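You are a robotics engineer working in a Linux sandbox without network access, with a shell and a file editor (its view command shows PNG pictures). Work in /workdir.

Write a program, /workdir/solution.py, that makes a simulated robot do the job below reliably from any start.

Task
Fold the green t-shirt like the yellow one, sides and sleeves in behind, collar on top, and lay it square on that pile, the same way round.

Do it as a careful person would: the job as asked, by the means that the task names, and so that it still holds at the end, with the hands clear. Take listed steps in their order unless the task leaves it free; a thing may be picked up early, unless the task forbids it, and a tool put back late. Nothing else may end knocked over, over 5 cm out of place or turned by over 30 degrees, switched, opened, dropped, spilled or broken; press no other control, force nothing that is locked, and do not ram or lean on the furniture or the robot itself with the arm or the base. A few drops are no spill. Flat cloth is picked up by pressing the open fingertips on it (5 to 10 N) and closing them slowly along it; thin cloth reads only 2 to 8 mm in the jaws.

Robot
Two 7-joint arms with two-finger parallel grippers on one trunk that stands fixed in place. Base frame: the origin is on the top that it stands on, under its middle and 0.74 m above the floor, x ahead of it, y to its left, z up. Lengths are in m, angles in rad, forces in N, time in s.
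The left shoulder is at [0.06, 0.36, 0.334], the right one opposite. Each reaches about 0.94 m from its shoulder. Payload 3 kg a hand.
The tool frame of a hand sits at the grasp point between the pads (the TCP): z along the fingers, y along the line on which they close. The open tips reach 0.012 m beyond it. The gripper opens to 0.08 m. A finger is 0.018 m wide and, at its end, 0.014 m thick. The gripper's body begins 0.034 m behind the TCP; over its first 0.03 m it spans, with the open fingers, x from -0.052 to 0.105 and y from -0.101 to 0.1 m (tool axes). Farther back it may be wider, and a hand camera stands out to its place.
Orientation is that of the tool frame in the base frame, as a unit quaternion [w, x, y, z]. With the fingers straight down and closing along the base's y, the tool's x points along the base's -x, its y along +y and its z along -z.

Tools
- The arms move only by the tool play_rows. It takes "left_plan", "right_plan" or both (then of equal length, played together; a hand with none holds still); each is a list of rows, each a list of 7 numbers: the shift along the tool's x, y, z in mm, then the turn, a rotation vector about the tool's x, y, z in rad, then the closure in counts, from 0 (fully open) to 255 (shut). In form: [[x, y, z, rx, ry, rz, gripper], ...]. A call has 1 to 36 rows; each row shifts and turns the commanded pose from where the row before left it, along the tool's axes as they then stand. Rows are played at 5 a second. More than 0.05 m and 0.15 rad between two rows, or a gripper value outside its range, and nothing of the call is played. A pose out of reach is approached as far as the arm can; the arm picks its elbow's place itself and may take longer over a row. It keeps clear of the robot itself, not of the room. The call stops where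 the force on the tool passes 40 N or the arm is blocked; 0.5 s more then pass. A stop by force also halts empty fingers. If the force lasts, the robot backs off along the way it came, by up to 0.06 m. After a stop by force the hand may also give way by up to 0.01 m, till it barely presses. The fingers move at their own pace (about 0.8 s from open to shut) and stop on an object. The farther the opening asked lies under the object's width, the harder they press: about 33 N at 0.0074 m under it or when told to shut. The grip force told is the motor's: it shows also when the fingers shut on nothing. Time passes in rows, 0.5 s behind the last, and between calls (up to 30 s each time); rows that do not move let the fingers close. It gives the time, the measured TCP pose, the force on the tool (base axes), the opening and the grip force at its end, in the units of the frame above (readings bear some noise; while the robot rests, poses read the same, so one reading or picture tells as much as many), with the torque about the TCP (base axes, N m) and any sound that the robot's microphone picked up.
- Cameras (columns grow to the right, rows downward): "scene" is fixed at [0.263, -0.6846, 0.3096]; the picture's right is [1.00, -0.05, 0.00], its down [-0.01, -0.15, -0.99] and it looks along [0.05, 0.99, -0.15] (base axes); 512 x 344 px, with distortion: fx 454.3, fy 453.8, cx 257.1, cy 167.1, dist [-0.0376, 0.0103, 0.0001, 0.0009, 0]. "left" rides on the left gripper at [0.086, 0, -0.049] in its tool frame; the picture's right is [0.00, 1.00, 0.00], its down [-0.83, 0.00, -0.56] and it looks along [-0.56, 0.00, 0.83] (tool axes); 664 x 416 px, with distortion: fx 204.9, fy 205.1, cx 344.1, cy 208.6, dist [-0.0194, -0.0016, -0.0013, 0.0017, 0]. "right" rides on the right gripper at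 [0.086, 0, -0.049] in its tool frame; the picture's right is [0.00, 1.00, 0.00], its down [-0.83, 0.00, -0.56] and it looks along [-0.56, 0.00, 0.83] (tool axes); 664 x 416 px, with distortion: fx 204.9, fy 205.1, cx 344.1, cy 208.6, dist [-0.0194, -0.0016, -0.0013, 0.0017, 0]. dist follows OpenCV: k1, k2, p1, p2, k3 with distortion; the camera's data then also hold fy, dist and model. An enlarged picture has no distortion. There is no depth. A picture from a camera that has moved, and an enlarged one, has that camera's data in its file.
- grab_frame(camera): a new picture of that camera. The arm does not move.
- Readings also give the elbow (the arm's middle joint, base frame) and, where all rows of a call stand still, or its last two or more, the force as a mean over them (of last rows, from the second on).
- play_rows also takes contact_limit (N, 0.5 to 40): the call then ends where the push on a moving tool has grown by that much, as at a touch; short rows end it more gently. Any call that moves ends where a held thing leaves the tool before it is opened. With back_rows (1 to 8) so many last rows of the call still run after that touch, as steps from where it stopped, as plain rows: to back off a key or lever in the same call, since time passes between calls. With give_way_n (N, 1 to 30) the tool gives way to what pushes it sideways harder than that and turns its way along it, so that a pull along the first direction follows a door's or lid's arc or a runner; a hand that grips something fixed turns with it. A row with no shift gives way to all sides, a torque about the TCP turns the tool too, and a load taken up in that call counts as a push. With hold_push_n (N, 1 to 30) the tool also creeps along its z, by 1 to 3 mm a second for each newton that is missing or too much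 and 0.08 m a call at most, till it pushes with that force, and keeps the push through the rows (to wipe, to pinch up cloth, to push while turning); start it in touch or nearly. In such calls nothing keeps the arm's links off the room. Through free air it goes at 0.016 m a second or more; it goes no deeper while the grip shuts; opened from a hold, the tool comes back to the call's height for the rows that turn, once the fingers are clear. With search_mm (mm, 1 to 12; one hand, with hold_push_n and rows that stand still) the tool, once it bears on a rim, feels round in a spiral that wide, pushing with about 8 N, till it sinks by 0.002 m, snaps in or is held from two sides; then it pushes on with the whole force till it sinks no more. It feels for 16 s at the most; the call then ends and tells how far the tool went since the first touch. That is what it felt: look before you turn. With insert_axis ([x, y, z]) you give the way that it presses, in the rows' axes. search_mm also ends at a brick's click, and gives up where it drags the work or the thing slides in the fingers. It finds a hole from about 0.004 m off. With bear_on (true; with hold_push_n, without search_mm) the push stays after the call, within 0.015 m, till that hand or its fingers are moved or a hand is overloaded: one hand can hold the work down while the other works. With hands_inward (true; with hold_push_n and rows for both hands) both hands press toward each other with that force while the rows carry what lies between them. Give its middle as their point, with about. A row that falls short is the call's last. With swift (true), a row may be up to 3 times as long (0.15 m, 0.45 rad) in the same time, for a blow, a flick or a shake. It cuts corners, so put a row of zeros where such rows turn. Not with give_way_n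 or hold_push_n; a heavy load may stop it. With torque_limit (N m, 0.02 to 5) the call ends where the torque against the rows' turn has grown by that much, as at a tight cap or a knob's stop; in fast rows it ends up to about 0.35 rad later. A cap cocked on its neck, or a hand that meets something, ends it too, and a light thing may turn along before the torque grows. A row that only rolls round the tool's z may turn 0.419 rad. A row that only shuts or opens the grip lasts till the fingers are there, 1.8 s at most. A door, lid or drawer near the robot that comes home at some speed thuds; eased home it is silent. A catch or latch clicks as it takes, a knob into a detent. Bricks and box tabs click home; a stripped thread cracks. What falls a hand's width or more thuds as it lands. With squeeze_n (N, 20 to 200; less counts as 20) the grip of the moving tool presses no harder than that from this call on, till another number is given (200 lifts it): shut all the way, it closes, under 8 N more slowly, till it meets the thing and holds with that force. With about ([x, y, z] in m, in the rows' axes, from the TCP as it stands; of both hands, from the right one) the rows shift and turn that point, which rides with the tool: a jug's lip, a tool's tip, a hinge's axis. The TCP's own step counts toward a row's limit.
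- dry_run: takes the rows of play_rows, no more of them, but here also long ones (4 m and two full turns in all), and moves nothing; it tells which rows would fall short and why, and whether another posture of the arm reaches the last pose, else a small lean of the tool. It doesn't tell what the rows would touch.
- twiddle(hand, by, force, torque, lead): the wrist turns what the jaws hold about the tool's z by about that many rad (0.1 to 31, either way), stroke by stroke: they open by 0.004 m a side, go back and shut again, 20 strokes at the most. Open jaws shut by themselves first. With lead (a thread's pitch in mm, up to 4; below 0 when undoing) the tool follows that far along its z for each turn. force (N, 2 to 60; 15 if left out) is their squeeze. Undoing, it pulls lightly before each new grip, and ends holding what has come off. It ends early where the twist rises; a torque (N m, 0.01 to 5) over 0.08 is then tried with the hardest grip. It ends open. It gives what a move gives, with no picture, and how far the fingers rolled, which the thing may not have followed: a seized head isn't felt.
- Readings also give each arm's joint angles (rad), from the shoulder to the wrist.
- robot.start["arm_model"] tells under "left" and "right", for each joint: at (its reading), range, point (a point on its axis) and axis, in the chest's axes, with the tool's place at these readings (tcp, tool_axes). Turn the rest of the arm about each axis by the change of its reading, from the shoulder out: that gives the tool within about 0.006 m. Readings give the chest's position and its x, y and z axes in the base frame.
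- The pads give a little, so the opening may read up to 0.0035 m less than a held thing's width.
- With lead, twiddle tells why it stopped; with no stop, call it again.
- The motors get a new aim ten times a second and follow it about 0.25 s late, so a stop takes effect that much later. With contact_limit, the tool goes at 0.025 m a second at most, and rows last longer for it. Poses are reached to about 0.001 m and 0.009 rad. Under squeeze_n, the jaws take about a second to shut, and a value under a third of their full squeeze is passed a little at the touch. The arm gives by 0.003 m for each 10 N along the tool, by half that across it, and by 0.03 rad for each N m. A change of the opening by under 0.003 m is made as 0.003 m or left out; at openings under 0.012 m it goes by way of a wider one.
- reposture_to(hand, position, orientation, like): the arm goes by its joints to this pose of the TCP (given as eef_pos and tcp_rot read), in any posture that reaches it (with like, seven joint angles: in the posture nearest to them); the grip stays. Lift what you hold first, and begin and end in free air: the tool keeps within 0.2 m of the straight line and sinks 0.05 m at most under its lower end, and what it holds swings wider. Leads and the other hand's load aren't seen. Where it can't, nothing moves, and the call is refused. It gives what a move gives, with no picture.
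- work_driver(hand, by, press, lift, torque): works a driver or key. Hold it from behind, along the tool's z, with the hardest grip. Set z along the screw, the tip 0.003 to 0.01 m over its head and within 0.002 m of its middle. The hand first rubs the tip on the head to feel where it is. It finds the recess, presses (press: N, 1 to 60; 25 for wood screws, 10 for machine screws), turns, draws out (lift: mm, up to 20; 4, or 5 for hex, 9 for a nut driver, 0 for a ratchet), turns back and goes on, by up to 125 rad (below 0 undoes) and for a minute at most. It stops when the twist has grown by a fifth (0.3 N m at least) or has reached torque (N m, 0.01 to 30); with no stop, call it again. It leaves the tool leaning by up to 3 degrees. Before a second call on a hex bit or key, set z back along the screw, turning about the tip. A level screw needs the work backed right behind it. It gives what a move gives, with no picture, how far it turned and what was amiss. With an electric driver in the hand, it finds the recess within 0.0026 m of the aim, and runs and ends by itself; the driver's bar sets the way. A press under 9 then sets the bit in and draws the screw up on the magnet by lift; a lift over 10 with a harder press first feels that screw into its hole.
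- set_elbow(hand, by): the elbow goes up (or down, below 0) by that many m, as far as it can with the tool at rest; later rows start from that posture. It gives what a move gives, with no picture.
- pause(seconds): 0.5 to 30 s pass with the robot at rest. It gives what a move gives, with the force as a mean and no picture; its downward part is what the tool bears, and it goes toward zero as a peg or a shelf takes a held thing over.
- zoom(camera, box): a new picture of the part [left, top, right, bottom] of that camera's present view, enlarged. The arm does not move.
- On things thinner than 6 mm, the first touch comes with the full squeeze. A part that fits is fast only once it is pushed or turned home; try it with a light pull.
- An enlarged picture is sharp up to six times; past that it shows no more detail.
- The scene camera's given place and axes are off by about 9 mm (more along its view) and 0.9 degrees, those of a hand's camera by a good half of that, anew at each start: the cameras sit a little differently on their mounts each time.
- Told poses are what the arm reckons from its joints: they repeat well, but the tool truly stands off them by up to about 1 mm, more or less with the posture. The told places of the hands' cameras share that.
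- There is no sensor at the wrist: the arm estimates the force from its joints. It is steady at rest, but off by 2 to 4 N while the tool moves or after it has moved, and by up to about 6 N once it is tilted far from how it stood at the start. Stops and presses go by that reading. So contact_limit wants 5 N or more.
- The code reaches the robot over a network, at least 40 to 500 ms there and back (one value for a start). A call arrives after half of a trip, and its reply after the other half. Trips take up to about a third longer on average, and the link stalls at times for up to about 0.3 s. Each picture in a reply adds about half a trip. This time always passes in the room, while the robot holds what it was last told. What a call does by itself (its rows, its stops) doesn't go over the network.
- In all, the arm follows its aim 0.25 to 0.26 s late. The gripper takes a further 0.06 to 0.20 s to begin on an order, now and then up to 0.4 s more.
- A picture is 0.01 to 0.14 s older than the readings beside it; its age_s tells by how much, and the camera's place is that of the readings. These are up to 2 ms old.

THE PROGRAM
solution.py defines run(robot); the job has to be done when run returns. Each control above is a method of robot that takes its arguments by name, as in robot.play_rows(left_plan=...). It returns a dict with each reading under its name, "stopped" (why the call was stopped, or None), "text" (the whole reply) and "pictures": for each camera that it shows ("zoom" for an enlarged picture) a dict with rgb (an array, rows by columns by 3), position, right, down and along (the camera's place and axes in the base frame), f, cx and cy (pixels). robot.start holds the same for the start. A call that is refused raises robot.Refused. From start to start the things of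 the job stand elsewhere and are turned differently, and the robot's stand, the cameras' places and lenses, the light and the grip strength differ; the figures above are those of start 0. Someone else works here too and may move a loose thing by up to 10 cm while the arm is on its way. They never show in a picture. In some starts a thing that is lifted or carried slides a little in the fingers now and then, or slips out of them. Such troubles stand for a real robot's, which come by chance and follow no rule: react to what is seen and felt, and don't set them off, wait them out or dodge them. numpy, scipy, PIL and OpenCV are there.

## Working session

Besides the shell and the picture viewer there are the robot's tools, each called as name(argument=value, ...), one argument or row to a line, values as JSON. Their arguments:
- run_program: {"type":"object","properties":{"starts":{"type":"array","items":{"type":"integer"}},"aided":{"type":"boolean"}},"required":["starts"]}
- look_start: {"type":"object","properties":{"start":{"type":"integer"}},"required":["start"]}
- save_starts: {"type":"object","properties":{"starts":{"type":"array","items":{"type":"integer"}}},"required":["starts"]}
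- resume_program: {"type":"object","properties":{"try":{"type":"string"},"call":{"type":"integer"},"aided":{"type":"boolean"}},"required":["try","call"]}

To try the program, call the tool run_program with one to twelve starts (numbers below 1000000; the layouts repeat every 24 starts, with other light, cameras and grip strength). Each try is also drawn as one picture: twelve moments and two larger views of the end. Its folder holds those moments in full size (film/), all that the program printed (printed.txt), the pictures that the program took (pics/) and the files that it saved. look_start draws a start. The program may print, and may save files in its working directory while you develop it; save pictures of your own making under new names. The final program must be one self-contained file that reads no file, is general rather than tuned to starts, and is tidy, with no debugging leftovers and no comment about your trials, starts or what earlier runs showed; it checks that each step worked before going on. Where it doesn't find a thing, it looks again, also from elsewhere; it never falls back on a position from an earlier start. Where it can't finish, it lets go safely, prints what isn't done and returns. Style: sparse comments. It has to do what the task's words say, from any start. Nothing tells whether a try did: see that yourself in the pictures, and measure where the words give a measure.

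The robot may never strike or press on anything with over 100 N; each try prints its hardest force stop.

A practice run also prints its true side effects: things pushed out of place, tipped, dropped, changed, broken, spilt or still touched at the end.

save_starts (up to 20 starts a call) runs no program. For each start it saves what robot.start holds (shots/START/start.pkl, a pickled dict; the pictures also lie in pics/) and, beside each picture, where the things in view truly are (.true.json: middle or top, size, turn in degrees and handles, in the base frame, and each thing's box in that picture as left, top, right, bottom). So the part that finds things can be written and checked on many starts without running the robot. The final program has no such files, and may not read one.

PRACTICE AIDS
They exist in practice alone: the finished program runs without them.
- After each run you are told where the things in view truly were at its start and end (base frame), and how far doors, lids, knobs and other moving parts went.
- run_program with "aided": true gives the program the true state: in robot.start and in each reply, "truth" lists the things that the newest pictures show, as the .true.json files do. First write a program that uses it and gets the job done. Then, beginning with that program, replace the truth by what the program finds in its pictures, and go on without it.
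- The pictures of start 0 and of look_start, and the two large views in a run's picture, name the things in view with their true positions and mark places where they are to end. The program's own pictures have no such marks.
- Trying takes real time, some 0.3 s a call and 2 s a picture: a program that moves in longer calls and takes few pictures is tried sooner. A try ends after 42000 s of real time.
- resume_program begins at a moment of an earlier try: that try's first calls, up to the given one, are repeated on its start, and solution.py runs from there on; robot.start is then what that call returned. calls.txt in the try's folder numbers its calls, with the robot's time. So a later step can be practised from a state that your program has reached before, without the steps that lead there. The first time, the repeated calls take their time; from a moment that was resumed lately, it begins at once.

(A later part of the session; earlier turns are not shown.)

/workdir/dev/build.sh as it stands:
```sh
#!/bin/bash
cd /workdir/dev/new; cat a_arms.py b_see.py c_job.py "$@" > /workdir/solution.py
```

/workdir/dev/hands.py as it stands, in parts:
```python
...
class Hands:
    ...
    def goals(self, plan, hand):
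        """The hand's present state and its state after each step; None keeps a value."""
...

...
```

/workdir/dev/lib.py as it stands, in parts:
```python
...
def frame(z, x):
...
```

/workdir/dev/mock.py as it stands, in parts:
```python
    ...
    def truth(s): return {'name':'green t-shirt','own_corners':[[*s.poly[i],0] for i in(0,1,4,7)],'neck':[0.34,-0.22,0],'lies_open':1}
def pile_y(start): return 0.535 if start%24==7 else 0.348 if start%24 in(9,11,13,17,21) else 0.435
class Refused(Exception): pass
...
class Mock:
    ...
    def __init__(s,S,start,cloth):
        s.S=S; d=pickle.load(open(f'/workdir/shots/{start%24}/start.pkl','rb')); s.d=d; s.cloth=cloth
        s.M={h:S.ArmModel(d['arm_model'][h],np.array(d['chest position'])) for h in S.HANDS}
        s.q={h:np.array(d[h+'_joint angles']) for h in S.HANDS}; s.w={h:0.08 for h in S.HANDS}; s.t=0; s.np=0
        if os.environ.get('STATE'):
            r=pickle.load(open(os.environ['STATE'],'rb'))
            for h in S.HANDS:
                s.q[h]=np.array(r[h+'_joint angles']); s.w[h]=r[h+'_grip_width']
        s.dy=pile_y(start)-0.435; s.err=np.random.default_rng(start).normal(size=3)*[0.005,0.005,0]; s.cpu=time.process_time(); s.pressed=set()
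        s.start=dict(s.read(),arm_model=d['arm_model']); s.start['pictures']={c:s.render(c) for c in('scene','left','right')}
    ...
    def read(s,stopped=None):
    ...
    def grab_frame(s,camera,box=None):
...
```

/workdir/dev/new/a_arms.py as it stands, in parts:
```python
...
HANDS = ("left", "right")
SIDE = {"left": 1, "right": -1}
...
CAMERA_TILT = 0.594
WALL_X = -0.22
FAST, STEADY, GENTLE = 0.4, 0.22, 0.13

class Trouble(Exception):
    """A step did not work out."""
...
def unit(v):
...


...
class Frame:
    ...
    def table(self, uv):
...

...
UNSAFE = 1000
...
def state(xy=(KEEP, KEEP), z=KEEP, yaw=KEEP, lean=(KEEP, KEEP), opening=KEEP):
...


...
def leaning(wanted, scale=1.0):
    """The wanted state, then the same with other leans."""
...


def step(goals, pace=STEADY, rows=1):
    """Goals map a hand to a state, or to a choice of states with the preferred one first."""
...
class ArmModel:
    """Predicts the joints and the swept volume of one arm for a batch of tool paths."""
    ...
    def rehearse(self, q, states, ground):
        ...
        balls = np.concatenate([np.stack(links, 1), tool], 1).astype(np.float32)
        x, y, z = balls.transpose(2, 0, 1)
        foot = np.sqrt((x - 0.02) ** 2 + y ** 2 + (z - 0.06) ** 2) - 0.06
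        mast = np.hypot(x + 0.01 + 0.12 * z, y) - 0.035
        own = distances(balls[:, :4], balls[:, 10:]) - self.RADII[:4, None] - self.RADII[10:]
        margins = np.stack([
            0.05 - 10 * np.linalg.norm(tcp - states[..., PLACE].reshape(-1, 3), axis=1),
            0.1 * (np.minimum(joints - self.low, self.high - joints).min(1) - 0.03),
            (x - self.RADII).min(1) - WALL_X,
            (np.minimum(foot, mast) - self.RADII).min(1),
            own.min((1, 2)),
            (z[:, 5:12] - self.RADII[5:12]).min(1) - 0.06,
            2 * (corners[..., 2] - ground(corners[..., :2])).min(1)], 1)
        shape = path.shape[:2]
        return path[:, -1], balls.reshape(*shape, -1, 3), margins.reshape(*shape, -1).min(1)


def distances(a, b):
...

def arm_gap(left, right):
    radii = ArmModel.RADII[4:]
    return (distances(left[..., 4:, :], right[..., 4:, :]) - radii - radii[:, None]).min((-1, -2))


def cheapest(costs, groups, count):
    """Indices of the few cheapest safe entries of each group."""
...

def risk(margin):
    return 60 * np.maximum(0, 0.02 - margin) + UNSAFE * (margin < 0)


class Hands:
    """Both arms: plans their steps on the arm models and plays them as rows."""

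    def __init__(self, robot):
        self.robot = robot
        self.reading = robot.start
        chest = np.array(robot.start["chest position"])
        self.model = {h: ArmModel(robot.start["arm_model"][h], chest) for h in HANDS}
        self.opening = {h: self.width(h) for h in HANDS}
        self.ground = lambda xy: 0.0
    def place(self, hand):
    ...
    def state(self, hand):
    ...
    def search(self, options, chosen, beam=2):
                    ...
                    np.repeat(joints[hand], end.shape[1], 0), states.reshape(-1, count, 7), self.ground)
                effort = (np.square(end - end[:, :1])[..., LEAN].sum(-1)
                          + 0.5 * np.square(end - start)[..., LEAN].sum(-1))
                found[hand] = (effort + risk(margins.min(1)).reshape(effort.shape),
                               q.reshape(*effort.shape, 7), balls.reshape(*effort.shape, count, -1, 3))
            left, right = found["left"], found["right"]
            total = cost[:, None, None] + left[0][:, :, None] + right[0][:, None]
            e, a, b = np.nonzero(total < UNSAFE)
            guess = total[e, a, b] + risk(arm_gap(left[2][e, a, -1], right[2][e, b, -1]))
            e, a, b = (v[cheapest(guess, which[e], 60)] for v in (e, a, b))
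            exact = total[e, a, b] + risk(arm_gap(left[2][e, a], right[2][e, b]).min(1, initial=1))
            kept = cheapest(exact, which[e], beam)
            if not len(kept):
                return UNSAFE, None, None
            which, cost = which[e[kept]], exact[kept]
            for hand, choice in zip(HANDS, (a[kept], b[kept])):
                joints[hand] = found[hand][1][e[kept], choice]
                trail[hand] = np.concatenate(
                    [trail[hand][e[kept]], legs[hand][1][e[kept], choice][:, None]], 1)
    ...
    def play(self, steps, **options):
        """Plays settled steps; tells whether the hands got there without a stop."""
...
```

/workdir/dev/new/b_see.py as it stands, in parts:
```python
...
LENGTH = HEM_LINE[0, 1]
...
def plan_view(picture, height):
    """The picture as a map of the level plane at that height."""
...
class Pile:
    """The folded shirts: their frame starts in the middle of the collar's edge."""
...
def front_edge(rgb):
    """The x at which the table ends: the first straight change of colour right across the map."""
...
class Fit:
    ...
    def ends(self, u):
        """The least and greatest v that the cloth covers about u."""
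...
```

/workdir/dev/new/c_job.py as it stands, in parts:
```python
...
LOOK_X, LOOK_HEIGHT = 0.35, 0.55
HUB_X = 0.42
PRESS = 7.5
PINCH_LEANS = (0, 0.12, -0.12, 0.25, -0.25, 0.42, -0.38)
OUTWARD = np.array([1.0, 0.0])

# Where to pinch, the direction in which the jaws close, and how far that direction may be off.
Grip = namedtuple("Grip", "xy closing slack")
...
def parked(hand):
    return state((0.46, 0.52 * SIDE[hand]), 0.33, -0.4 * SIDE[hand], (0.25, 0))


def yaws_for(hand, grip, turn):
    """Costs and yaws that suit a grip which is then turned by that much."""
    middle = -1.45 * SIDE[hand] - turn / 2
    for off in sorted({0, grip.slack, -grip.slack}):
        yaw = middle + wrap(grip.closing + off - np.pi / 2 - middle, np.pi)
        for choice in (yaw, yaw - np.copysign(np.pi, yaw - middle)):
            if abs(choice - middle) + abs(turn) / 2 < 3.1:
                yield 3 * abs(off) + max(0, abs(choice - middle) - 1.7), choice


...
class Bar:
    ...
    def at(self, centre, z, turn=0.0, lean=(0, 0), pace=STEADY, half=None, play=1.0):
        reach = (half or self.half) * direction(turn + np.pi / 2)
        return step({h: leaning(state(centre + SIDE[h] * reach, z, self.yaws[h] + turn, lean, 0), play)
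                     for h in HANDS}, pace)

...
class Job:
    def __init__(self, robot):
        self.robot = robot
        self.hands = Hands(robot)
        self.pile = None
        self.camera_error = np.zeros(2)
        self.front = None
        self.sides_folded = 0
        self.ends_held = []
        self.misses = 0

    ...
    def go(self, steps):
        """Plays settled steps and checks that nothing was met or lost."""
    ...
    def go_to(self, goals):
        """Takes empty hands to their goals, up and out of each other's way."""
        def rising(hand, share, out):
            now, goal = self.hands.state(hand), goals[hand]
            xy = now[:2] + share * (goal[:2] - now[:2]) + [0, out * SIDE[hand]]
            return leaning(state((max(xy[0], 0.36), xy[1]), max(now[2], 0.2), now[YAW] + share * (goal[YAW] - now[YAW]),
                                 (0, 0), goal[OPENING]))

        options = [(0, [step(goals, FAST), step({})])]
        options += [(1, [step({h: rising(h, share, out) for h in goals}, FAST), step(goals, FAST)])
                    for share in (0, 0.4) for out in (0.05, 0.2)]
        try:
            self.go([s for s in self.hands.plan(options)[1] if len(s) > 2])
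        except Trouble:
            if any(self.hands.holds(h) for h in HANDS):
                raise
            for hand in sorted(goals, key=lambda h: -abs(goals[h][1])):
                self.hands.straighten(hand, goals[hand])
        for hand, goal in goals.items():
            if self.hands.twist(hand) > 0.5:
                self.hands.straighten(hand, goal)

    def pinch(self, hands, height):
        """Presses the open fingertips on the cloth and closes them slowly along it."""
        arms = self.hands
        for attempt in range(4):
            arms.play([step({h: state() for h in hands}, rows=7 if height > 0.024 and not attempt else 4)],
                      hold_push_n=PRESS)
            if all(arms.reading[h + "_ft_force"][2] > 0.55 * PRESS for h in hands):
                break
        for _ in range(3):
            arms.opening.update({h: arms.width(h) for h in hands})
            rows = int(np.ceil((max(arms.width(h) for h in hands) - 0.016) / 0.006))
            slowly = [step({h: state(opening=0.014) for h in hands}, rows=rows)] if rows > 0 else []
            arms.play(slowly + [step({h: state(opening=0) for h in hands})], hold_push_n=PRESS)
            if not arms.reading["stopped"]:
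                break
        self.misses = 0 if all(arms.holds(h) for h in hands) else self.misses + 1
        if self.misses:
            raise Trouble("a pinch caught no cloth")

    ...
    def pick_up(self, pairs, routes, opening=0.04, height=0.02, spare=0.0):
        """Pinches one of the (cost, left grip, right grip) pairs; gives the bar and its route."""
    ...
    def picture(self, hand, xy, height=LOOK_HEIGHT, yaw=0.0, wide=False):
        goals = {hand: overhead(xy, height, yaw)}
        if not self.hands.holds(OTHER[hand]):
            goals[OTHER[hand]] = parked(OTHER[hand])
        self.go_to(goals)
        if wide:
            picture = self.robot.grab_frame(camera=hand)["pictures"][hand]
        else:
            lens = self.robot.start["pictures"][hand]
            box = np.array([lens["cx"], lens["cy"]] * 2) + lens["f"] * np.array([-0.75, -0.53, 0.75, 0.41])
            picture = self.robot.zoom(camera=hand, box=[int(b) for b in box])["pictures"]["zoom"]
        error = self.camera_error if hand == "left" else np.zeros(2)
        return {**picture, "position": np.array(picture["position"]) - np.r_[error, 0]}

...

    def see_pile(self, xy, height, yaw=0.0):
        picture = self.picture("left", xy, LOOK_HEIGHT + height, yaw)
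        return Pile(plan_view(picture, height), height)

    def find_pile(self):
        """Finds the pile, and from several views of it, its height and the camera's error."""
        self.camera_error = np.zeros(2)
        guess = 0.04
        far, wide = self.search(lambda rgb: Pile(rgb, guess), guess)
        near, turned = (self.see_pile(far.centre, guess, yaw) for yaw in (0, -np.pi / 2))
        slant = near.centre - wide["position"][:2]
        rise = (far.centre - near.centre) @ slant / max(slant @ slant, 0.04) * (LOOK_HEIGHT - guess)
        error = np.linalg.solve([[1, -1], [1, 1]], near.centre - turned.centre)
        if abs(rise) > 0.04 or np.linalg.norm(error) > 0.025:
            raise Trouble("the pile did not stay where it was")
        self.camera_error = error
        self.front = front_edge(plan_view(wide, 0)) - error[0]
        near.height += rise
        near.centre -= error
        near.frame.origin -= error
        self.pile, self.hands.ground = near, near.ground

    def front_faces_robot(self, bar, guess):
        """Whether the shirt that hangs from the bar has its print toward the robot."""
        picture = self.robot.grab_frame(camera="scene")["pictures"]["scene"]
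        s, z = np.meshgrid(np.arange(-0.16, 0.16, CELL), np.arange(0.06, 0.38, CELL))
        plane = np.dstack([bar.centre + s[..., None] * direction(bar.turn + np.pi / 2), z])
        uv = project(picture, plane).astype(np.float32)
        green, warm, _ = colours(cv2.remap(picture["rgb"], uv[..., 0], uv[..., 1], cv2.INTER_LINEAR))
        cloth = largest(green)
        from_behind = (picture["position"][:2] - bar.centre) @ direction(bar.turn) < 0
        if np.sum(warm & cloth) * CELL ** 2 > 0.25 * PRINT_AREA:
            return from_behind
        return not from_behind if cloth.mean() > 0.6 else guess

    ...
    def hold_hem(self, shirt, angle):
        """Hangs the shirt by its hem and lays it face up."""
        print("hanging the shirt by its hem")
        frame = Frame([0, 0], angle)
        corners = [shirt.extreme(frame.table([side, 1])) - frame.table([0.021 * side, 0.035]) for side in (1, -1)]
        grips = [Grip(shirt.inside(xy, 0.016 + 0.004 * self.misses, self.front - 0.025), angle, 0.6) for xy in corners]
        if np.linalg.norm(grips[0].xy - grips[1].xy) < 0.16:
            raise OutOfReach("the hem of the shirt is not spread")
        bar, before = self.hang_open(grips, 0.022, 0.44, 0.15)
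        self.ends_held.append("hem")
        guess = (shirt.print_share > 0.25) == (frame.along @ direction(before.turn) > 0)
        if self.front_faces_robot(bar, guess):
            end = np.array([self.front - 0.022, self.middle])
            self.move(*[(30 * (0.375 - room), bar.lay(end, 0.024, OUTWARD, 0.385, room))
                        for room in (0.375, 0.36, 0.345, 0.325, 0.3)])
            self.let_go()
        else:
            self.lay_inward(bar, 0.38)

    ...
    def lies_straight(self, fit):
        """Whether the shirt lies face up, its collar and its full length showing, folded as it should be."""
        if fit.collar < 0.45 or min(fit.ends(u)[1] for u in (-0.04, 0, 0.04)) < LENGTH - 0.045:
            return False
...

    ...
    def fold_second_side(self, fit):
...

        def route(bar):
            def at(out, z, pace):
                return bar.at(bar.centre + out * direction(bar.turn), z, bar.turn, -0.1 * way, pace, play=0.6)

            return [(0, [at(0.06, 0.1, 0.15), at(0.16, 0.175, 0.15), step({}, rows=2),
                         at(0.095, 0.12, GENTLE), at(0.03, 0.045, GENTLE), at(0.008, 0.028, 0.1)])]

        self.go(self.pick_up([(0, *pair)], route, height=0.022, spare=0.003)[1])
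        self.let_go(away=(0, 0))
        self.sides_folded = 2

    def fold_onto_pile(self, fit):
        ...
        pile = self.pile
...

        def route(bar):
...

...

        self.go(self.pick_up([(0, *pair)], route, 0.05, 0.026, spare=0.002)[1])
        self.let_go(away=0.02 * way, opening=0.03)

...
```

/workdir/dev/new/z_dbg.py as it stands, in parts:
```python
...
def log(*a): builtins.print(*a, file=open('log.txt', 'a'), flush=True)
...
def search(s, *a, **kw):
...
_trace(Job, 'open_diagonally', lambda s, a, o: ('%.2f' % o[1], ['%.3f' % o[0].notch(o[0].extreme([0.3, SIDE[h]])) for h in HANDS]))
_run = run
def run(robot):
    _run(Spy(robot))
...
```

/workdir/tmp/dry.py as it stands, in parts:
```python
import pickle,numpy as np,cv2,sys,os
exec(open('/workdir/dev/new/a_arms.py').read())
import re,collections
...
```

```bash
cd /workdir; python3 - <<'E'
p='dev/new/a_arms.py'; s=open(p).read()
def rep(a,b):
    global s
    assert s.count(a)==1,(a,s.count(a)); s=s.replace(a,b)
rep("WALL_X = -0.22\n","# The arms keep over the table: there are walls and furniture beyond it.\nBACK_X, RIGHT_Y, LEFT_Y = -0.22, -0.66, 0.76\n")
rep("            (x - self.RADII).min(1) - WALL_X,\n","            (np.minimum.reduce([x - BACK_X, y - RIGHT_Y, LEFT_Y - y]) - self.RADII).min(1),\n")
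rep("def risk(margin):\n    return 60 * np.maximum(0, 0.02 - margin) + UNSAFE * (margin < 0)","def risk(margin, least=0.0):\n    return 60 * np.maximum(0, 0.02 - margin) + UNSAFE * (margin < least)")
rep("risk(arm_gap(left[2][e, a, -1], right[2][e, b, -1]))","meeting_risk(left[2][e, a, -1:], right[2][e, b, -1:])")
rep("risk(arm_gap(left[2][e, a], right[2][e, b]).min(1, initial=1))","meeting_risk(left[2][e, a], right[2][e, b])")
rep('''def arm_gap(left, right):
    radii = ArmModel.RADII[4:]
    return (distances(left[..., 4:, :], right[..., 4:, :]) - radii - radii[:, None]).min((-1, -2))


''','')
rep('''class Hands:
''','''def meeting_risk(left, right):
    """The risk of each pair of paths; the balls are fuller than the arms, so they may overlap a little."""
    radii = ArmModel.RADII[4:]
    gaps = distances(left[:, :, 4:], right[:, :, 4:]) - radii - radii[:, None]
    return risk(gaps.min((1, 2, 3), initial=1), -0.03)


class Hands:
''')
open(p,'w').write(s)
p='dev/new/c_job.py'; s=open(p).read()
rep("state((0.46, 0.52 * SIDE[hand]), 0.33, -0.4 * SIDE[hand], (0.25, 0))","state((0.46, 0.49 * SIDE[hand]), 0.33, -0.4 * SIDE[hand], (0.25, 0))")
rep("self.camera_error = np.zeros(2)\n        self.front","self.camera_error = np.zeros(3)\n        self.front")
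rep('''        options = [(0, [step(goals, FAST), step({})])]
''','''        goals = {h: goal for h, goal in goals.items() if np.abs(self.hands.state(h) - goal)[:6].max() > 0.02}
        if not goals:
            return
        options = [(0, [step(goals, FAST), step({})])]
''')
rep('''    def pinch(self, hands, height):
        """Presses the open fingertips on the cloth and closes them slowly along it."""
        arms = self.hands
        for attempt in range(4):
            arms.play([step({h: state() for h in hands}, rows=7 if height > 0.024 and not attempt else 4)],
                      hold_push_n=PRESS)
            if all(arms.reading[h + "_ft_force"][2] > 0.55 * PRESS for h in hands):
                break
''','''    def press(self, hands, rows):
        """Lets the fingertips sink until they press lightly; tells whether they do."""
        for count in (rows, 4, 4, 4):
            self.hands.play([step({h: state() for h in hands}, rows=count)], hold_push_n=PRESS)
            if all(self.hands.reading[h + "_ft_force"][2] > 0.55 * PRESS for h in hands):
                return True
        return False

    def pinch(self, hands, height):
        """Presses the open fingertips on the cloth and closes them slowly along it."""
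        arms = self.hands
        self.press(hands, 7 if height > 0.024 else 4)
''')
rep('''        error = self.camera_error if hand == "left" else np.zeros(2)
        return {**picture, "position": np.array(picture["position"]) - np.r_[error, 0]}''','''        return {**picture, "position": np.array(picture["position"]) - self.camera_error * (hand == "left")}''')
a=s.index("    def see_pile"); b=s.index("    def front_faces_robot")
s=s[:a]+'''    def see_pile(self, xy, height, yaw=0.0):
        picture = self.picture("left", xy, LOOK_HEIGHT + height, yaw)
        return Pile(plan_view(picture, height - RIM_DEPTH), height)

    def find_pile(self):
        """Finds the pile and feels its height; several views of it tell the camera's error."""
        self.camera_error = np.zeros(3)
        guess = 0.04
        far, wide = self.search(lambda rgb: Pile(rgb, guess), guess - RIM_DEPTH)
        first, second = (self.see_pile(far.centre, guess, yaw) for yaw in (-np.pi / 4, np.pi / 4))
        dx, dy = second.centre - first.centre
        error = np.array([dy, -dx]) / np.sqrt(2)
        centre = (first.centre + second.centre) / 2 - error / np.sqrt(2)
        slant = centre - wide["position"][:2]
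        seen = guess + (far.centre - error - centre) @ slant / max(slant @ slant, 0.04) * (LOOK_HEIGHT - guess)
        if abs(seen - guess) > 0.05 or np.linalg.norm(error) > 0.03:
            raise Trouble("the pile did not stay where it was")
        above = state(centre, seen + 0.075, 0, (0, 0), 0.03)
        self.go_to({"left": above})
        self.press(["left"], 14)
        height = self.hands.place("left")[2] - FINGER_TIP
        self.go([step({"left": above})])
        if abs(height - seen) > 0.035:
            raise Trouble("the pile is not where it was seen")
        self.camera_error = np.r_[error, seen - height]
        self.front = front_edge(plan_view({**wide, "position": wide["position"] - self.camera_error}, 0))
        second.height, second.frame.origin = height, second.frame.origin + centre - second.centre
        second.centre = centre
        self.pile, self.hands.ground = second, second.ground

'''+s[b:]
rep("PRESS = 7.5\n","PRESS = 7.5\nFINGER_TIP = 0.011\n# From above, a folded shirt's outline lies this far under its top.\nRIM_DEPTH = 0.011\n")
rep("< LENGTH - 0.045:","< LENGTH - 0.07:")
rep("- frame.table([0.021 * side, 0.035])","- frame.table([0.021 * side, 0.032])")
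open(p,'w').write(s)
p='dev/new/z_dbg.py'; s=open(p).read()
rep("_run = run\n",'''_shake = Job.shake
def shake(s):
    if START % 2: _shake(s)
    s.robot.grab_frame(camera='scene')
Job.shake = shake
_run = run
''')
open(p,'w').write(s)
E
sed -i 's/s.err=np.random.default_rng(start).normal(size=3)\*\[0.005,0.005,0\]/s.err=np.random.default_rng(start).normal(size=3)*[0.005,0.005,0.008]/; s/s.err\[1\]\*pic\[.down.\]/s.err[1]*pic["down"]+s.err[2]*pic["along"]/; s/else 0.348 if start/else 0.335 if start/' dev/mock.py; grep -n "def floor" -A4 dev/cloth.py; dev/build.sh z_dbg.py; export OMP_NUM_THREADS=1
(for k in far down; do for s in 7 9; do echo "== $k $s"; python3 dev/mock.py $k $s | tail -12; grep -E "find_pile|'100|repo" runs/m_start$s/log.txt | cut -c1-120; done; done > tmp/m1.txt 2>&1 &) ; for k in hemfar heap; do for s in 3 11; do echo "== $k $s"; python3 dev/mock.py $k $s | tail -12; grep -E "find_pile|'100|repo" runs/m_start$s/log.txt | cut -c1-120; done; done > tmp/m2.txt 2>&1; sleep 5; cat tmp/m1.txt tmp/m2.txt
```

```text
68:    def floor(s,p,R,w): return float(np.maximum(s.ground(p),0))+0.001
69-    def force(s,h):
70-        if len(s.att)<2: return np.zeros(3)
71-        a,b=s.att['left'][0],s.att['right'][0]
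72-        e=(np.linalg.norm(s.x[a][:,None]-s.x[b],axis=2)-np.linalg.norm(s.uv[a][:,None]-s.uv[b],axis=2)).max()
== far 7
folding the shirt across and onto the pile
setback: the arms cannot get there
folding the shirt across and onto the pile
setback: the arms cannot get there
folding the shirt across and onto the pile
setback: the arms cannot get there
folding the shirt across and onto the pile
setback: the arms cannot get there
folding the shirt across and onto the pile
setback: the arms cannot get there
not done: the shirt is not folded and not on the pile
start 7 sim 128 real 19 
  find_pile [0.322 0.535] a 0.001 h 0.046 size 0.228 0.194 err [-0.001 -0.001  0.003] front 0.520
  t=44.2 real=5 repo n=0 l:[0.394 0.    0.461] w=0.0800 F=[0. 0. 0.] q=[-0.1  0.1  0.8  1.6  0.3  1.9  0.7]
  t=67.6 real=8 repo n=0 l:[0.394 0.    0.461] w=0.0800 F=[0. 0. 0.] q=[-0.1  0.1  0.8  1.6  0.3  1.9  0.7]
  plan 4 options cpu 0.2 best ['1007.0']
  plan 4 options cpu 0.2 best ['1007.0']
  plan 4 options cpu 0.1 best ['1007.0']
  plan 4 options cpu 0.2 best ['1007.0']
  plan 4 options cpu 0.2 best ['1007.0']
  plan 4 options cpu 0.2 best ['1007.0']
  plan 5 options cpu 0.0 best ['1002.0']
  t=99.6 real=14 repo n=0 l:[0.394 0.    0.461] w=0.0800 F=[0. 0. 0.] q=[-0.1  0.1  0.8  1.6  0.3  1.9  0.7]
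  plan 4 options cpu 0.2 best ['1007.0']
  plan 4 options cpu 0.2 best ['1007.0']
  plan 4 options cpu 0.1 best ['1007.0']
  plan 4 options cpu 0.2 best ['1007.0']
  plan 4 options cpu 0.2 best ['1007.0']
  plan 4 options cpu 0.2 best ['1007.0']
== far 9
setback: a move was cut short
setback: a move was cut short
setback: a move was cut short
setback: a move was cut short
setback: a move was cut short
setback: a move was cut short
setback: a move was cut short
setback: a move was cut short
setback: a move was cut short
setback: a move was cut short
not done: the shirt is not folded and not on the pile
start 9 sim 191 real 11 
  plan 5 options cpu 0.0 best ['1002.0']
  t=9.6 real=2 repo n=0 l:[0.383 0.334 0.161] w=0.0800 F=[0. 0. 0.] q=[ 0.2 -0.4 -0.1  3.  -0.2  0.4  0.2]
  plan 5 options cpu 0.0 best ['1002.0']
  t=25.4 real=2 repo n=0 l:[0.383 0.334 0.161] w=0.0800 F=[0. 0. 0.] q=[ 0.2 -0.4 -0.1  3.  -0.2  0.4  0.2]
  plan 5 options cpu 0.0 best ['1002.0']
  t=41.2 real=3 repo n=0 l:[0.383 0.334 0.161] w=0.0800 F=[0. 0. 0.] q=[ 0.2 -0.4 -0.1  3.  -0.2  0.4  0.2]
  plan 5 options cpu 0.0 best ['1002.0']
  t=57.0 real=4 repo n=0 l:[0.383 0.334 0.161] w=0.0800 F=[0. 0. 0.] q=[ 0.2 -0.4 -0.1  3.  -0.2  0.4  0.2]
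  plan 5 options cpu 0.0 best ['1002.0']
  t=72.8 real=5 repo n=0 l:[0.383 0.334 0.161] w=0.0800 F=[0. 0. 0.] q=[ 0.2 -0.4 -0.1  3.  -0.2  0.4  0.2]
  plan 5 options cpu 0.0 best ['1002.0']
  t=88.6 real=6 repo n=0 l:[0.383 0.334 0.161] w=0.0800 F=[0. 0. 0.] q=[ 0.2 -0.4 -0.1  3.  -0.2  0.4  0.2]
  plan 5 options cpu 0.0 best ['1002.0']
  t=104.4 real=7 repo n=0 l:[0.383 0.334 0.161] w=0.0800 F=[0. 0. 0.] q=[ 0.2 -0.4 -0.1  3.  -0.2  0.4  0.2]
  plan 5 options cpu 0.0 best ['1002.0']
  t=120.2 real=7 repo n=0 l:[0.383 0.334 0.161] w=0.0800 F=[0. 0. 0.] q=[ 0.2 -0.4 -0.1  3.  -0.2  0.4  0.2]
  plan 5 options cpu 0.0 best ['1002.0']
  t=136.0 real=8 repo n=0 l:[0.383 0.334 0.161] w=0.0800 F=[0. 0. 0.] q=[ 0.2 -0.4 -0.1  3.  -0.2  0.4  0.2]
  plan 5 options cpu 0.0 best ['1002.0']
  t=151.8 real=9 repo n=0 l:[0.383 0.334 0.161] w=0.0800 F=[0. 0. 0.] q=[ 0.2 -0.4 -0.1  3.  -0.2  0.4  0.2]
  plan 5 options cpu 0.0 best ['1002.0']
  t=167.6 real=10 repo n=0 l:[0.383 0.334 0.161] w=0.0800 F=[0. 0. 0.] q=[ 0.2 -0.4 -0.1  3.  -0.2  0.4  0.2]
  plan 5 options cpu 0.0 best ['1002.0']
  t=183.4 real=11 repo n=0 l:[0.383 0.334 0.161] w=0.0800 F=[0. 0. 0.] q=[ 0.2 -0.4 -0.1  3.  -0.2  0.4  0.2]
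== down 7
== hemfar 3
setback: a move was cut short
setback: a move was cut short
setback: a move was cut short
setback: a move was cut short
setback: a move was cut short
setback: a move was cut short
setback: a move was cut short
setback: a move was cut short
setback: a move was cut short
setback: a move was cut short
not done: the shirt is not folded and not on the pile
start 3 sim 198 real 10 
  plan 5 options cpu 0.0 best ['1002.0']
  t=10.2 real=1 repo n=0 l:[0.362 0.452 0.162] w=0.0800 F=[0. 0. 0.] q=[-0.2 -0.4 -0.2  3.  -0.2  0.4 -0.2]
  plan 5 options cpu 0.0 best ['1002.0']
  t=26.6 real=2 repo n=0 l:[0.362 0.452 0.162] w=0.0800 F=[0. 0. 0.] q=[-0.2 -0.4 -0.2  3.  -0.2  0.4 -0.2]
  plan 5 options cpu 0.0 best ['1002.0']
  t=43.0 real=3 repo n=0 l:[0.362 0.452 0.162] w=0.0800 F=[0. 0. 0.] q=[-0.2 -0.4 -0.2  3.  -0.2  0.4 -0.2]
  plan 5 options cpu 0.0 best ['1002.0']
  t=59.4 real=4 repo n=0 l:[0.362 0.452 0.162] w=0.0800 F=[0. 0. 0.] q=[-0.2 -0.4 -0.2  3.  -0.2  0.4 -0.2]
  plan 5 options cpu 0.0 best ['1002.0']
  t=75.8 real=5 repo n=0 l:[0.362 0.452 0.162] w=0.0800 F=[0. 0. 0.] q=[-0.2 -0.4 -0.2  3.  -0.2  0.4 -0.2]
  plan 5 options cpu 0.0 best ['1002.0']
  t=92.2 real=6 repo n=0 l:[0.362 0.452 0.162] w=0.0800 F=[0. 0. 0.] q=[-0.2 -0.4 -0.2  3.  -0.2  0.4 -0.2]
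  plan 5 options cpu 0.0 best ['1002.0']
  t=108.6 real=7 repo n=0 l:[0.362 0.452 0.162] w=0.0800 F=[0. 0. 0.] q=[-0.2 -0.4 -0.2  3.  -0.2  0.4 -0.2]
  plan 5 options cpu 0.0 best ['1002.0']
  t=125.0 real=7 repo n=0 l:[0.362 0.452 0.162] w=0.0800 F=[0. 0. 0.] q=[-0.2 -0.4 -0.2  3.  -0.2  0.4 -0.2]
  plan 5 options cpu 0.0 best ['1002.0']
  t=141.4 real=8 repo n=0 l:[0.362 0.452 0.162] w=0.0800 F=[0. 0. 0.] q=[-0.2 -0.4 -0.2  3.  -0.2  0.4 -0.2]
  plan 5 options cpu 0.0 best ['1002.0']
  t=157.8 real=9 repo n=0 l:[0.362 0.452 0.162] w=0.0800 F=[0. 0. 0.] q=[-0.2 -0.4 -0.2  3.  -0.2  0.4 -0.2]
  plan 5 options cpu 0.0 best ['1002.0']
  t=174.2 real=10 repo n=0 l:[0.362 0.452 0.162] w=0.0800 F=[0. 0. 0.] q=[-0.2 -0.4 -0.2  3.  -0.2  0.4 -0.2]
  plan 5 options cpu 0.0 best ['1002.0']
  t=190.6 real=11 repo n=0 l:[0.362 0.452 0.162] w=0.0800 F=[0. 0. 0.] q=[-0.2 -0.4 -0.2  3.  -0.2  0.4 -0.2]
== hemfar 11
setback: a move was cut short
setback: a move was cut short
setback: a move was cut short
setback: a move was cut short
setback: a move was cut short
setback: a move was cut short
setback: a move was cut short
setback: a move was cut short
setback: a move was cut short
setback: a move was cut short
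not done: the shirt is not folded and not on the pile
start 11 sim 193 real 10 
  plan 5 options cpu 0.0 best ['1002.0']
  t=9.8 real=1 repo n=0 l:[0.378 0.331 0.185] w=0.0800 F=[0. 0. 0.] q=[ 0.1 -0.5 -0.1  3.  -0.1  0.5  0.2]
  plan 5 options cpu 0.0 best ['1002.0']
  t=25.8 real=2 repo n=0 l:[0.378 0.331 0.185] w=0.0800 F=[0. 0. 0.] q=[ 0.1 -0.5 -0.1  3.  -0.1  0.5  0.2]
  plan 5 options cpu 0.0 best ['1002.0']
  t=41.8 real=3 repo n=0 l:[0.378 0.331 0.185] w=0.0800 F=[0. 0. 0.] q=[ 0.1 -0.5 -0.1  3.  -0.1  0.5  0.2]
  plan 5 options cpu 0.0 best ['1002.0']
  t=57.8 real=4 repo n=0 l:[0.378 0.331 0.185] w=0.0800 F=[0. 0. 0.] q=[ 0.1 -0.5 -0.1  3.  -0.1  0.5  0.2]
  plan 5 options cpu 0.0 best ['1002.0']
  t=73.8 real=5 repo n=0 l:[0.378 0.331 0.185] w=0.0800 F=[0. 0. 0.] q=[ 0.1 -0.5 -0.1  3.  -0.1  0.5  0.2]
  plan 5 options cpu 0.0 best ['1002.0']
  t=89.8 real=6 repo n=0 l:[0.378 0.331 0.185] w=0.0800 F=[0. 0. 0.] q=[ 0.1 -0.5 -0.1  3.  -0.1  0.5  0.2]
  plan 5 options cpu 0.0 best ['1002.0']
  t=105.8 real=6 repo n=0 l:[0.378 0.331 0.185] w=0.0800 F=[0. 0. 0.] q=[ 0.1 -0.5 -0.1  3.  -0.1  0.5  0.2]
  plan 5 options cpu 0.0 best ['1002.0']
  t=121.8 real=7 repo n=0 l:[0.378 0.331 0.185] w=0.0800 F=[0. 0. 0.] q=[ 0.1 -0.5 -0.1  3.  -0.1  0.5  0.2]
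  plan 5 options cpu 0.0 best ['1002.0']
  t=137.8 real=8 repo n=0 l:[0.378 0.331 0.185] w=0.0800 F=[0. 0. 0.] q=[ 0.1 -0.5 -0.1  3.  -0.1  0.5  0.2]
  plan 5 options cpu 0.0 best ['1002.0']
  t=153.8 real=9 repo n=0 l:[0.378 0.331 0.185] w=0.0800 F=[0. 0. 0.] q=[ 0.1 -0.5 -0.1  3.  -0.1  0.5  0.2]
  plan 5 options cpu 0.0 best ['1002.0']
  t=169.8 real=10 repo n=0 l:[0.378 0.331 0.185] w=0.0800 F=[0. 0. 0.] q=[ 0.1 -0.5 -0.1  3.  -0.1  0.5  0.2]
  plan 5 options cpu 0.0 best ['1002.0']
  t=185.8 real=11 repo n=0 l:[0.378 0.331 0.185] w=0.0800 F=[0. 0. 0.] q=[ 0.1 -0.5 -0.1  3.  -0.1  0.5  0.2]
== heap 3
setback: a move was cut short
setback: a move was cut short
setback: a move was cut short
setback: a move was cut short
setback: a move was cut short
setback: a move was cut short
setback: a move was cut short
setback: a move was cut short
setback: a move was cut short
setback: a move was cut short
not done: the shirt is not folded and not on the pile
start 3 sim 198 real 11 
  plan 5 options cpu 0.0 best ['1002.0']
  t=10.2 real=3 repo n=0 l:[0.362 0.452 0.162] w=0.0800 F=[0. 0. 0.] q=[-0.2 -0.4 -0.2  3.  -0.2  0.4 -0.2]
  plan 5 options cpu 0.0 best ['1002.0']
  t=26.6 real=3 repo n=0 l:[0.362 0.452 0.162] w=0.0800 F=[0. 0. 0.] q=[-0.2 -0.4 -0.2  3.  -0.2  0.4 -0.2]
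  plan 5 options cpu 0.0 best ['1002.0']
  t=43.0 real=4 repo n=0 l:[0.362 0.452 0.162] w=0.0800 F=[0. 0. 0.] q=[-0.2 -0.4 -0.2  3.  -0.2  0.4 -0.2]
  plan 5 options cpu 0.0 best ['1002.0']
  t=59.4 real=5 repo n=0 l:[0.362 0.452 0.162] w=0.0800 F=[0. 0. 0.] q=[-0.2 -0.4 -0.2  3.  -0.2  0.4 -0.2]
  plan 5 options cpu 0.0 best ['1002.0']
  t=75.8 real=6 repo n=0 l:[0.362 0.452 0.162] w=0.0800 F=[0. 0. 0.] q=[-0.2 -0.4 -0.2  3.  -0.2  0.4 -0.2]
  plan 5 options cpu 0.0 best ['1002.0']
  t=92.2 real=7 repo n=0 l:[0.362 0.452 0.162] w=0.0800 F=[0. 0. 0.] q=[-0.2 -0.4 -0.2  3.  -0.2  0.4 -0.2]
  plan 5 options cpu 0.0 best ['1002.0']
  t=108.6 real=8 repo n=0 l:[0.362 0.452 0.162] w=0.0800 F=[0. 0. 0.] q=[-0.2 -0.4 -0.2  3.  -0.2  0.4 -0.2]
  plan 5 options cpu 0.0 best ['1002.0']
  t=125.0 real=9 repo n=0 l:[0.362 0.452 0.162] w=0.0800 F=[0. 0. 0.] q=[-0.2 -0.4 -0.2  3.  -0.2  0.4 -0.2]
  plan 5 options cpu 0.0 best ['1002.0']
  t=141.4 real=10 repo n=0 l:[0.362 0.452 0.162] w=0.0800 F=[0. 0. 0.] q=[-0.2 -0.4 -0.2  3.  -0.2  0.4 -0.2]
  plan 5 options cpu 0.0 best ['1002.0']
  t=157.8 real=11 repo n=0 l:[0.362 0.452 0.162] w=0.0800 F=[0. 0. 0.] q=[-0.2 -0.4 -0.2  3.  -0.2  0.4 -0.2]
  plan 5 options cpu 0.0 best ['1002.0']
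  t=174.2 real=12 repo n=0 l:[0.362 0.452 0.162] w=0.0800 F=[0. 0. 0.] q=[-0.2 -0.4 -0.2  3.  -0.2  0.4 -0.2]
  plan 5 options cpu 0.0 best ['1002.0']
  t=190.6 real=12 repo n=0 l:[0.362 0.452 0.162] w=0.0800 F=[0. 0. 0.] q=[-0.2 -0.4 -0.2  3.  -0.2  0.4 -0.2]
== heap 11
setback: a move was cut short
setback: a move was cut short
setback: a move was cut short
setback: a move was cut short
setback: a move was cut short
setback: a move was cut short
setback: a move was cut short
setback: a move was cut short
setback: a move was cut short
setback: a move was cut short
not done: the shirt is not folded and not on the pile
start 11 sim 193 real 11 
  plan 5 options cpu 0.0 best ['1002.0']
  t=9.8 real=3 repo n=0 l:[0.378 0.331 0.185] w=0.0800 F=[0. 0. 0.] q=[ 0.1 -0.5 -0.1  3.  -0.1  0.5  0.2]
  plan 5 options cpu 0.0 best ['1002.0']
  t=25.8 real=3 repo n=0 l:[0.378 0.331 0.185] w=0.0800 F=[0. 0. 0.] q=[ 0.1 -0.5 -0.1  3.  -0.1  0.5  0.2]
  plan 5 options cpu 0.0 best ['1002.0']
  t=41.8 real=4 repo n=0 l:[0.378 0.331 0.185] w=0.0800 F=[0. 0. 0.] q=[ 0.1 -0.5 -0.1  3.  -0.1  0.5  0.2]
  plan 5 options cpu 0.0 best ['1002.0']
  t=57.8 real=5 repo n=0 l:[0.378 0.331 0.185] w=0.0800 F=[0. 0. 0.] q=[ 0.1 -0.5 -0.1  3.  -0.1  0.5  0.2]
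  plan 5 options cpu 0.0 best ['1002.0']
  t=73.8 real=6 repo n=0 l:[0.378 0.331 0.185] w=0.0800 F=[0. 0. 0.] q=[ 0.1 -0.5 -0.1  3.  -0.1  0.5  0.2]
  plan 5 options cpu 0.0 best ['1002.0']
  t=89.8 real=7 repo n=0 l:[0.378 0.331 0.185] w=0.0800 F=[0. 0. 0.] q=[ 0.1 -0.5 -0.1  3.  -0.1  0.5  0.2]
  plan 5 options cpu 0.0 best ['1002.0']
  t=105.8 real=8 repo n=0 l:[0.378 0.331 0.185] w=0.0800 F=[0. 0. 0.] q=[ 0.1 -0.5 -0.1  3.  -0.1  0.5  0.2]
  plan 5 options cpu 0.0 best ['1002.0']
  t=121.8 real=9 repo n=0 l:[0.378 0.331 0.185] w=0.0800 F=[0. 0. 0.] q=[ 0.1 -0.5 -0.1  3.  -0.1  0.5  0.2]
  plan 5 options cpu 0.0 best ['1002.0']
  t=137.8 real=10 repo n=0 l:[0.378 0.331 0.185] w=0.0800 F=[0. 0. 0.] q=[ 0.1 -0.5 -0.1  3.  -0.1  0.5  0.2]
  plan 5 options cpu 0.0 best ['1002.0']
  t=153.8 real=10 repo n=0 l:[0.378 0.331 0.185] w=0.0800 F=[0. 0. 0.] q=[ 0.1 -0.5 -0.1  3.  -0.1  0.5  0.2]
  plan 5 options cpu 0.0 best ['1002.0']
  t=169.8 real=11 repo n=0 l:[0.378 0.331 0.185] w=0.0800 F=[0. 0. 0.] q=[ 0.1 -0.5 -0.1  3.  -0.1  0.5  0.2]
  plan 5 options cpu 0.0 best ['1002.0']
  t=185.8 real=12 repo n=0 l:[0.378 0.331 0.185] w=0.0800 F=[0. 0. 0.] q=[ 0.1 -0.5 -0.1  3.  -0.1  0.5  0.2]
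```

```bash
cd /workdir; python3 - <<'E'
p='dev/new/c_job.py'; s=open(p).read()
def rep(a,b):
    global s
    assert s.count(a)==1,(a,s.count(a)); s=s.replace(a,b)
rep('''def yaws_for(''','''def reaching(hand, xy):
    """The lean that eases the arm: away from its shoulder when near it, toward it when far."""
    out = xy - SHOULDER * [1, SIDE[hand]]
    return unit(out) * np.interp(np.linalg.norm(out), [0.2, 0.35, 0.55, 0.72, 0.9], [0.7, 0.4, 0.1, 0, -0.6])


def yaws_for(''')
rep("OUTWARD = np","SHOULDER = np.array([0.06, 0.36])\nOUTWARD = np")
rep('''        return step({h: leaning(state(centre + SIDE[h] * reach, z, self.yaws[h] + turn, lean, 0), play)
                     for h in HANDS}, pace)''','''        ends = {h: centre + SIDE[h] * reach for h in HANDS}
        return step({h: leaning(state(xy, z, self.yaws[h] + turn, reaching(h, xy) if lean is None else lean, 0), play)
                     for h, xy in ends.items()}, pace)''')
a=s.index("        def route(bar):\n            def at(back"); b=s.index("        self.go(self.pick_up([(0, *pair)], route, 0.05")
s=s[:a]+'''        def route(bar):
            for room, nearer in itertools.product((0.18, 0.16), (0, 0.007, 0.014)):
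                def at(back, up, pace=GENTLE):
                    return bar.at(end - back * way - [0, nearer], pile.height + up, turn, None, pace, play=0.6)

                lift = bar.lift(np.array([HUB_X - 0.02, self.middle + 0.06]), 0.32, pace=0.15)
                yield 100 * (0.18 - room) + 200 * nearer, lift + [
                    at(0.07, 0.28, STEADY), at(room, 0.26, 0.15), step({}, rows=2),
                    at(room - 0.005, 0.218), at(0.085, 0.135), at(0, 0.033)]

'''+s[b:]
rep('''        above = state(centre, seen + 0.075, 0, (0, 0), 0.03)
        self.go_to({"left": above})
        self.press(["left"], 14)
        height = self.hands.place("left")[2] - FINGER_TIP
        self.go([step({"left": above})])
''','''        spot = centre + [0.05, 0]
        above = state(spot, seen + 0.06, 0, reaching("left", spot), 0.03)
        self.go_to({"left": above})
        self.press(["left"], 12)
        height = self.hands.place("left")[2] - FINGER_TIP
        self.go([step({"left": above})])
''')
open(p,'w').write(s)
E
cat > dev/mocks.sh <<'E'
#!/bin/bash
# usage: mocks.sh kind:start ...
cd /workdir; export OMP_NUM_THREADS=1
printf '%s\n' "$@" | xargs -P2 -I{} bash -c 'a={}; k=${a%:*}; s=${a#*:}; o=$(python3 dev/mock.py $k $s 2>&1 | sed -e "s/hanging the shirt by its //; s/folding the //; s/ side behind//; s/drawing the shirt out by its //; s/shirt across and onto the //" | uniq -c | sed "s/^ *1 //; s/^ *//" | tr "\n" ";" | cut -c1-600); echo "== $a: $o"; grep -E "find_pile" runs/m_start$s/log.txt | cut -c1-120; echo "   infeasible: $(grep -B1 -E "best \[.10[0-9][0-9].0.\]" runs/m_start$s/log.txt | grep -oE "plan [0-9]+ options.*" | grep 10..\\.0 | sed "s/cpu ...//" | sort | uniq -c | tr "\n" ";") repos $(grep -c repo runs/m_start$s/log.txt)"'
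E
chmod +x dev/mocks.sh; dev/build.sh z_dbg.py; dev/mocks.sh far:7 near:31 far:9 near:11 far:3 near:0 down:1 hemfar:2
```

```text
== far:7: first;second;pile;setback: the arms cannot get there;pile;setback: the arms cannot get there;pile;setback: the arms cannot get there;pile;edges off the pile's by [-0.012  0.027  0.008  0.002] size [0.21 0.2 ];not done: it is not square on the pile;start 7 sim 114 real 16 ;
  find_pile [0.322 0.535] a 0.001 h 0.046 size 0.228 0.194 err [-0.001 -0.001  0.003] front 0.520
   infeasible:  repos 3
== near:31: first;top;hem;top;hem;top;hem;first;tips;top;not done: the shirt is not folded and not on the pile;start 31 sim 309 real 43 ;
  find_pile [0.321 0.535] a 0.000 h 0.046 size 0.232 0.196 err [-0.001  0.002  0.013] front 0.516
   infeasible:  repos 5
== far:9: first;hem;top;hem;tips;top;hem;top;hem;tips;top;not done: the shirt is not folded and not on the pile;start 9 sim 372 real 49 ;
  find_pile [0.32  0.335] a 0.001 h 0.046 size 0.224 0.188 err [-0.001  0.004 -0.006] front 0.516
   infeasible:  repos 5
== near:11: first;top;hem;top;hem;first;second;pile;edges off the pile's by [-0.006  0.026  0.006  0.008] size [0.202 0.208];not done: it is not square on the pile;start 11 sim 223 real 29 ;
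  find_pile [0.323 0.334] a 0.001 h 0.046 size 0.236 0.198 err [-0.008 -0.     0.018] front 0.518
   infeasible:  repos 6
== far:3: first;top;hem;top;hem;first;second;pile;edges off the pile's by [-0.009  0.02  -0.004  0.004] size [0.195 0.21 ];done: the shirt lies folded on the pile;start 3 sim 215 real 29 ;
  find_pile [0.321 0.435] a 0.002 h 0.046 size 0.230 0.196 err [ 0.013 -0.011  0.009] front 0.520
   infeasible:  repos 4
== near:0: first;top;hem;first;top;hem;top;hem;first;tips;top;not done: the shirt is not folded and not on the pile;start 0 sim 352 real 48 ;
  find_pile [0.321 0.435] a -0.001 h 0.046 size 0.234 0.196 err [ 0.001 -0.001  0.012] front 0.516
   infeasible:  repos 6
== down:1: hem;first;top;hem;the hem of the shirt is not spread;tips;top;hem;first;top;hem;first;second;not done: the shirt is not folded and not on the pile;start 1 sim 321 real 44 ;
  find_pile [0.321 0.435] a -0.001 h 0.046 size 0.232 0.196 err [-0.004 -0.001  0.008] front 0.518
   infeasible:  repos 4
== hemfar:2: hem;top;hem;top;hem;first;top;tips;top;hem;top;not done: the shirt is not folded and not on the pile;start 2 sim 317 real 45 ;
  find_pile [0.321 0.435] a 0.000 h 0.046 size 0.230 0.194 err [ 0.003 -0.001  0.001] front 0.518
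   infeasible:  repos 3
```

```bash
cd /workdir; for s in 0 9 1; do grep -E '>>|fit' runs/m_start$s/log.txt | cut -c1-175 | head -9; echo; done; grep -E "'10" runs/m_start7/log.txt; python3 dev/tops2.py m 0,9,1,7 2:12 0.5 10
```

```text
  fit A0.118 p0.94 q0.93 t0.98 s0.75 h0.00 c0.92 [ 0.113 -0.   ] 0.00 len 0.365 spans [-178 -224 -212 -192 -152 -152 -150 -150] [181 227 211 191 155 153 153 151]
>> folding the first side behind
  fit A0.081 p0.84 q0.66 t0.70 s0.36 h0.00 c0.66 [ 0.395 -0.187] 1.57 len 0.347 spans [-75 -75 -73 -75 -75 -75 -81 -82] [178 212 196 156 156 156 160 -21]
>> hanging the shirt by its top
  fit A0.092 p0.93 q0.73 t0.00 s0.44 h0.84 c0.03 [ 0.092 -0.102] 0.27 len 0.416 spans [ -72  -96 -115 -118 -123 -128 -130 -122] [ 25 206 205 157 156 155 154 148]
>> hanging the shirt by its hem
  fit A0.106 p0.93 q0.87 t0.97 s0.67 h0.00 c0.92 [ 0.124 -0.01 ] 0.00 len 0.360 spans [-170 -166 -164 -148 -148 -150 -152 -128] [163 163 167 153 151 151 151 150]
>> folding the first side behind
  fit A0.089 p0.70 q0.61 t0.71 s0.41 h0.01 c0.00 [0.4   0.194] -1.60 len 0.382 spans [-178 -215 -198 -155 -157 -156 -157 -154] [77 76 75 77 76 79 82 81]

  fit A0.131 p0.94 q1.19 t0.90 s0.95 h0.88 c0.86 [ 0.525 -0.003] -3.14 len 0.405 spans [-187 -223 -205 -155 -157 -157 -159 -161] [176 220 215 194 150 148 146 144]
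>> folding the first side behind
  fit A0.096 p0.61 q0.76 t0.57 s0.50 h0.69 c0.00 [0.398 0.16 ] -1.60 len 0.412 spans [-180 -221 -204 -186 -156 -155 -153 -154] [72 74 73 74 77 80 82 83]
>> hanging the shirt by its hem
  fit A0.085 p0.54 q0.59 t0.81 s0.43 h0.03 c0.00 [ 0.512 -0.106] -3.12 len 0.384 spans [-168 -169 -170 -150 -153 -154 -155 -156] [75 76 74 73 74 73 72 71]
>> hanging the shirt by its top
  fit A0.085 p0.00 q0.36 t0.00 s0.49 h0.75 c0.00 [ 0.578 -0.083] -3.14 len 0.408 spans [ -98 -155 -155 -159 -153 -155 -158 -153] [ 12  54  94 106 114 132 118 110]
>> hanging the shirt by its hem
  fit A0.076 p0.68 q0.43 t0.00 s0.37 h0.23 c0.00 [ 0.585 -0.059] -3.03 len 0.401 spans [-133 -142 -155 -157 -155 -153 -157 -139] [-74 111 118 114 116 108  95  84]

  fit A0.131 p0.00 q0.88 t0.94 s0.97 h0.93 c0.00 [0.529 0.004] -3.12 len 0.410 spans [-179 -225 -212 -193 -154 -154 -153 -152] [176 224 213 194 153 152 152 153]
>> hanging the shirt by its hem
  fit A0.107 p0.95 q0.92 t0.99 s0.77 h0.00 c0.98 [0.125 0.006] -0.02 len 0.359 spans [-171 -162 -157 -153 -154 -151 -150 -146] [168 163 156 154 153 152 151 150]
>> folding the first side behind
  fit A0.093 p0.48 q0.59 t0.36 s0.49 h0.65 c0.00 [ 0.41  -0.201] 1.62 len 0.410 spans [-70 -72 -72 -73 -77 -79 -83 -81] [165 206 216 200 156 154 154 155]
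>> hanging the shirt by its top
  fit A0.090 p0.94 q0.60 t0.00 s0.31 h0.60 c0.16 [ 0.1 -0.1] 0.36 len 0.414 spans [ -77 -110 -134 -130 -139 -146 -136 -112] [ 34 149 198 176 152 147 133 120]
>> hanging the shirt by its hem
>> the hem of the shirt is not spread

  plan 12 options cpu 0.7 best ['1012.0', '1012.0']
  plan 12 options cpu 0.7 best ['1012.0', '1012.0']
  plan 12 options cpu 0.4 best ['1007.0', '1007.0']
```

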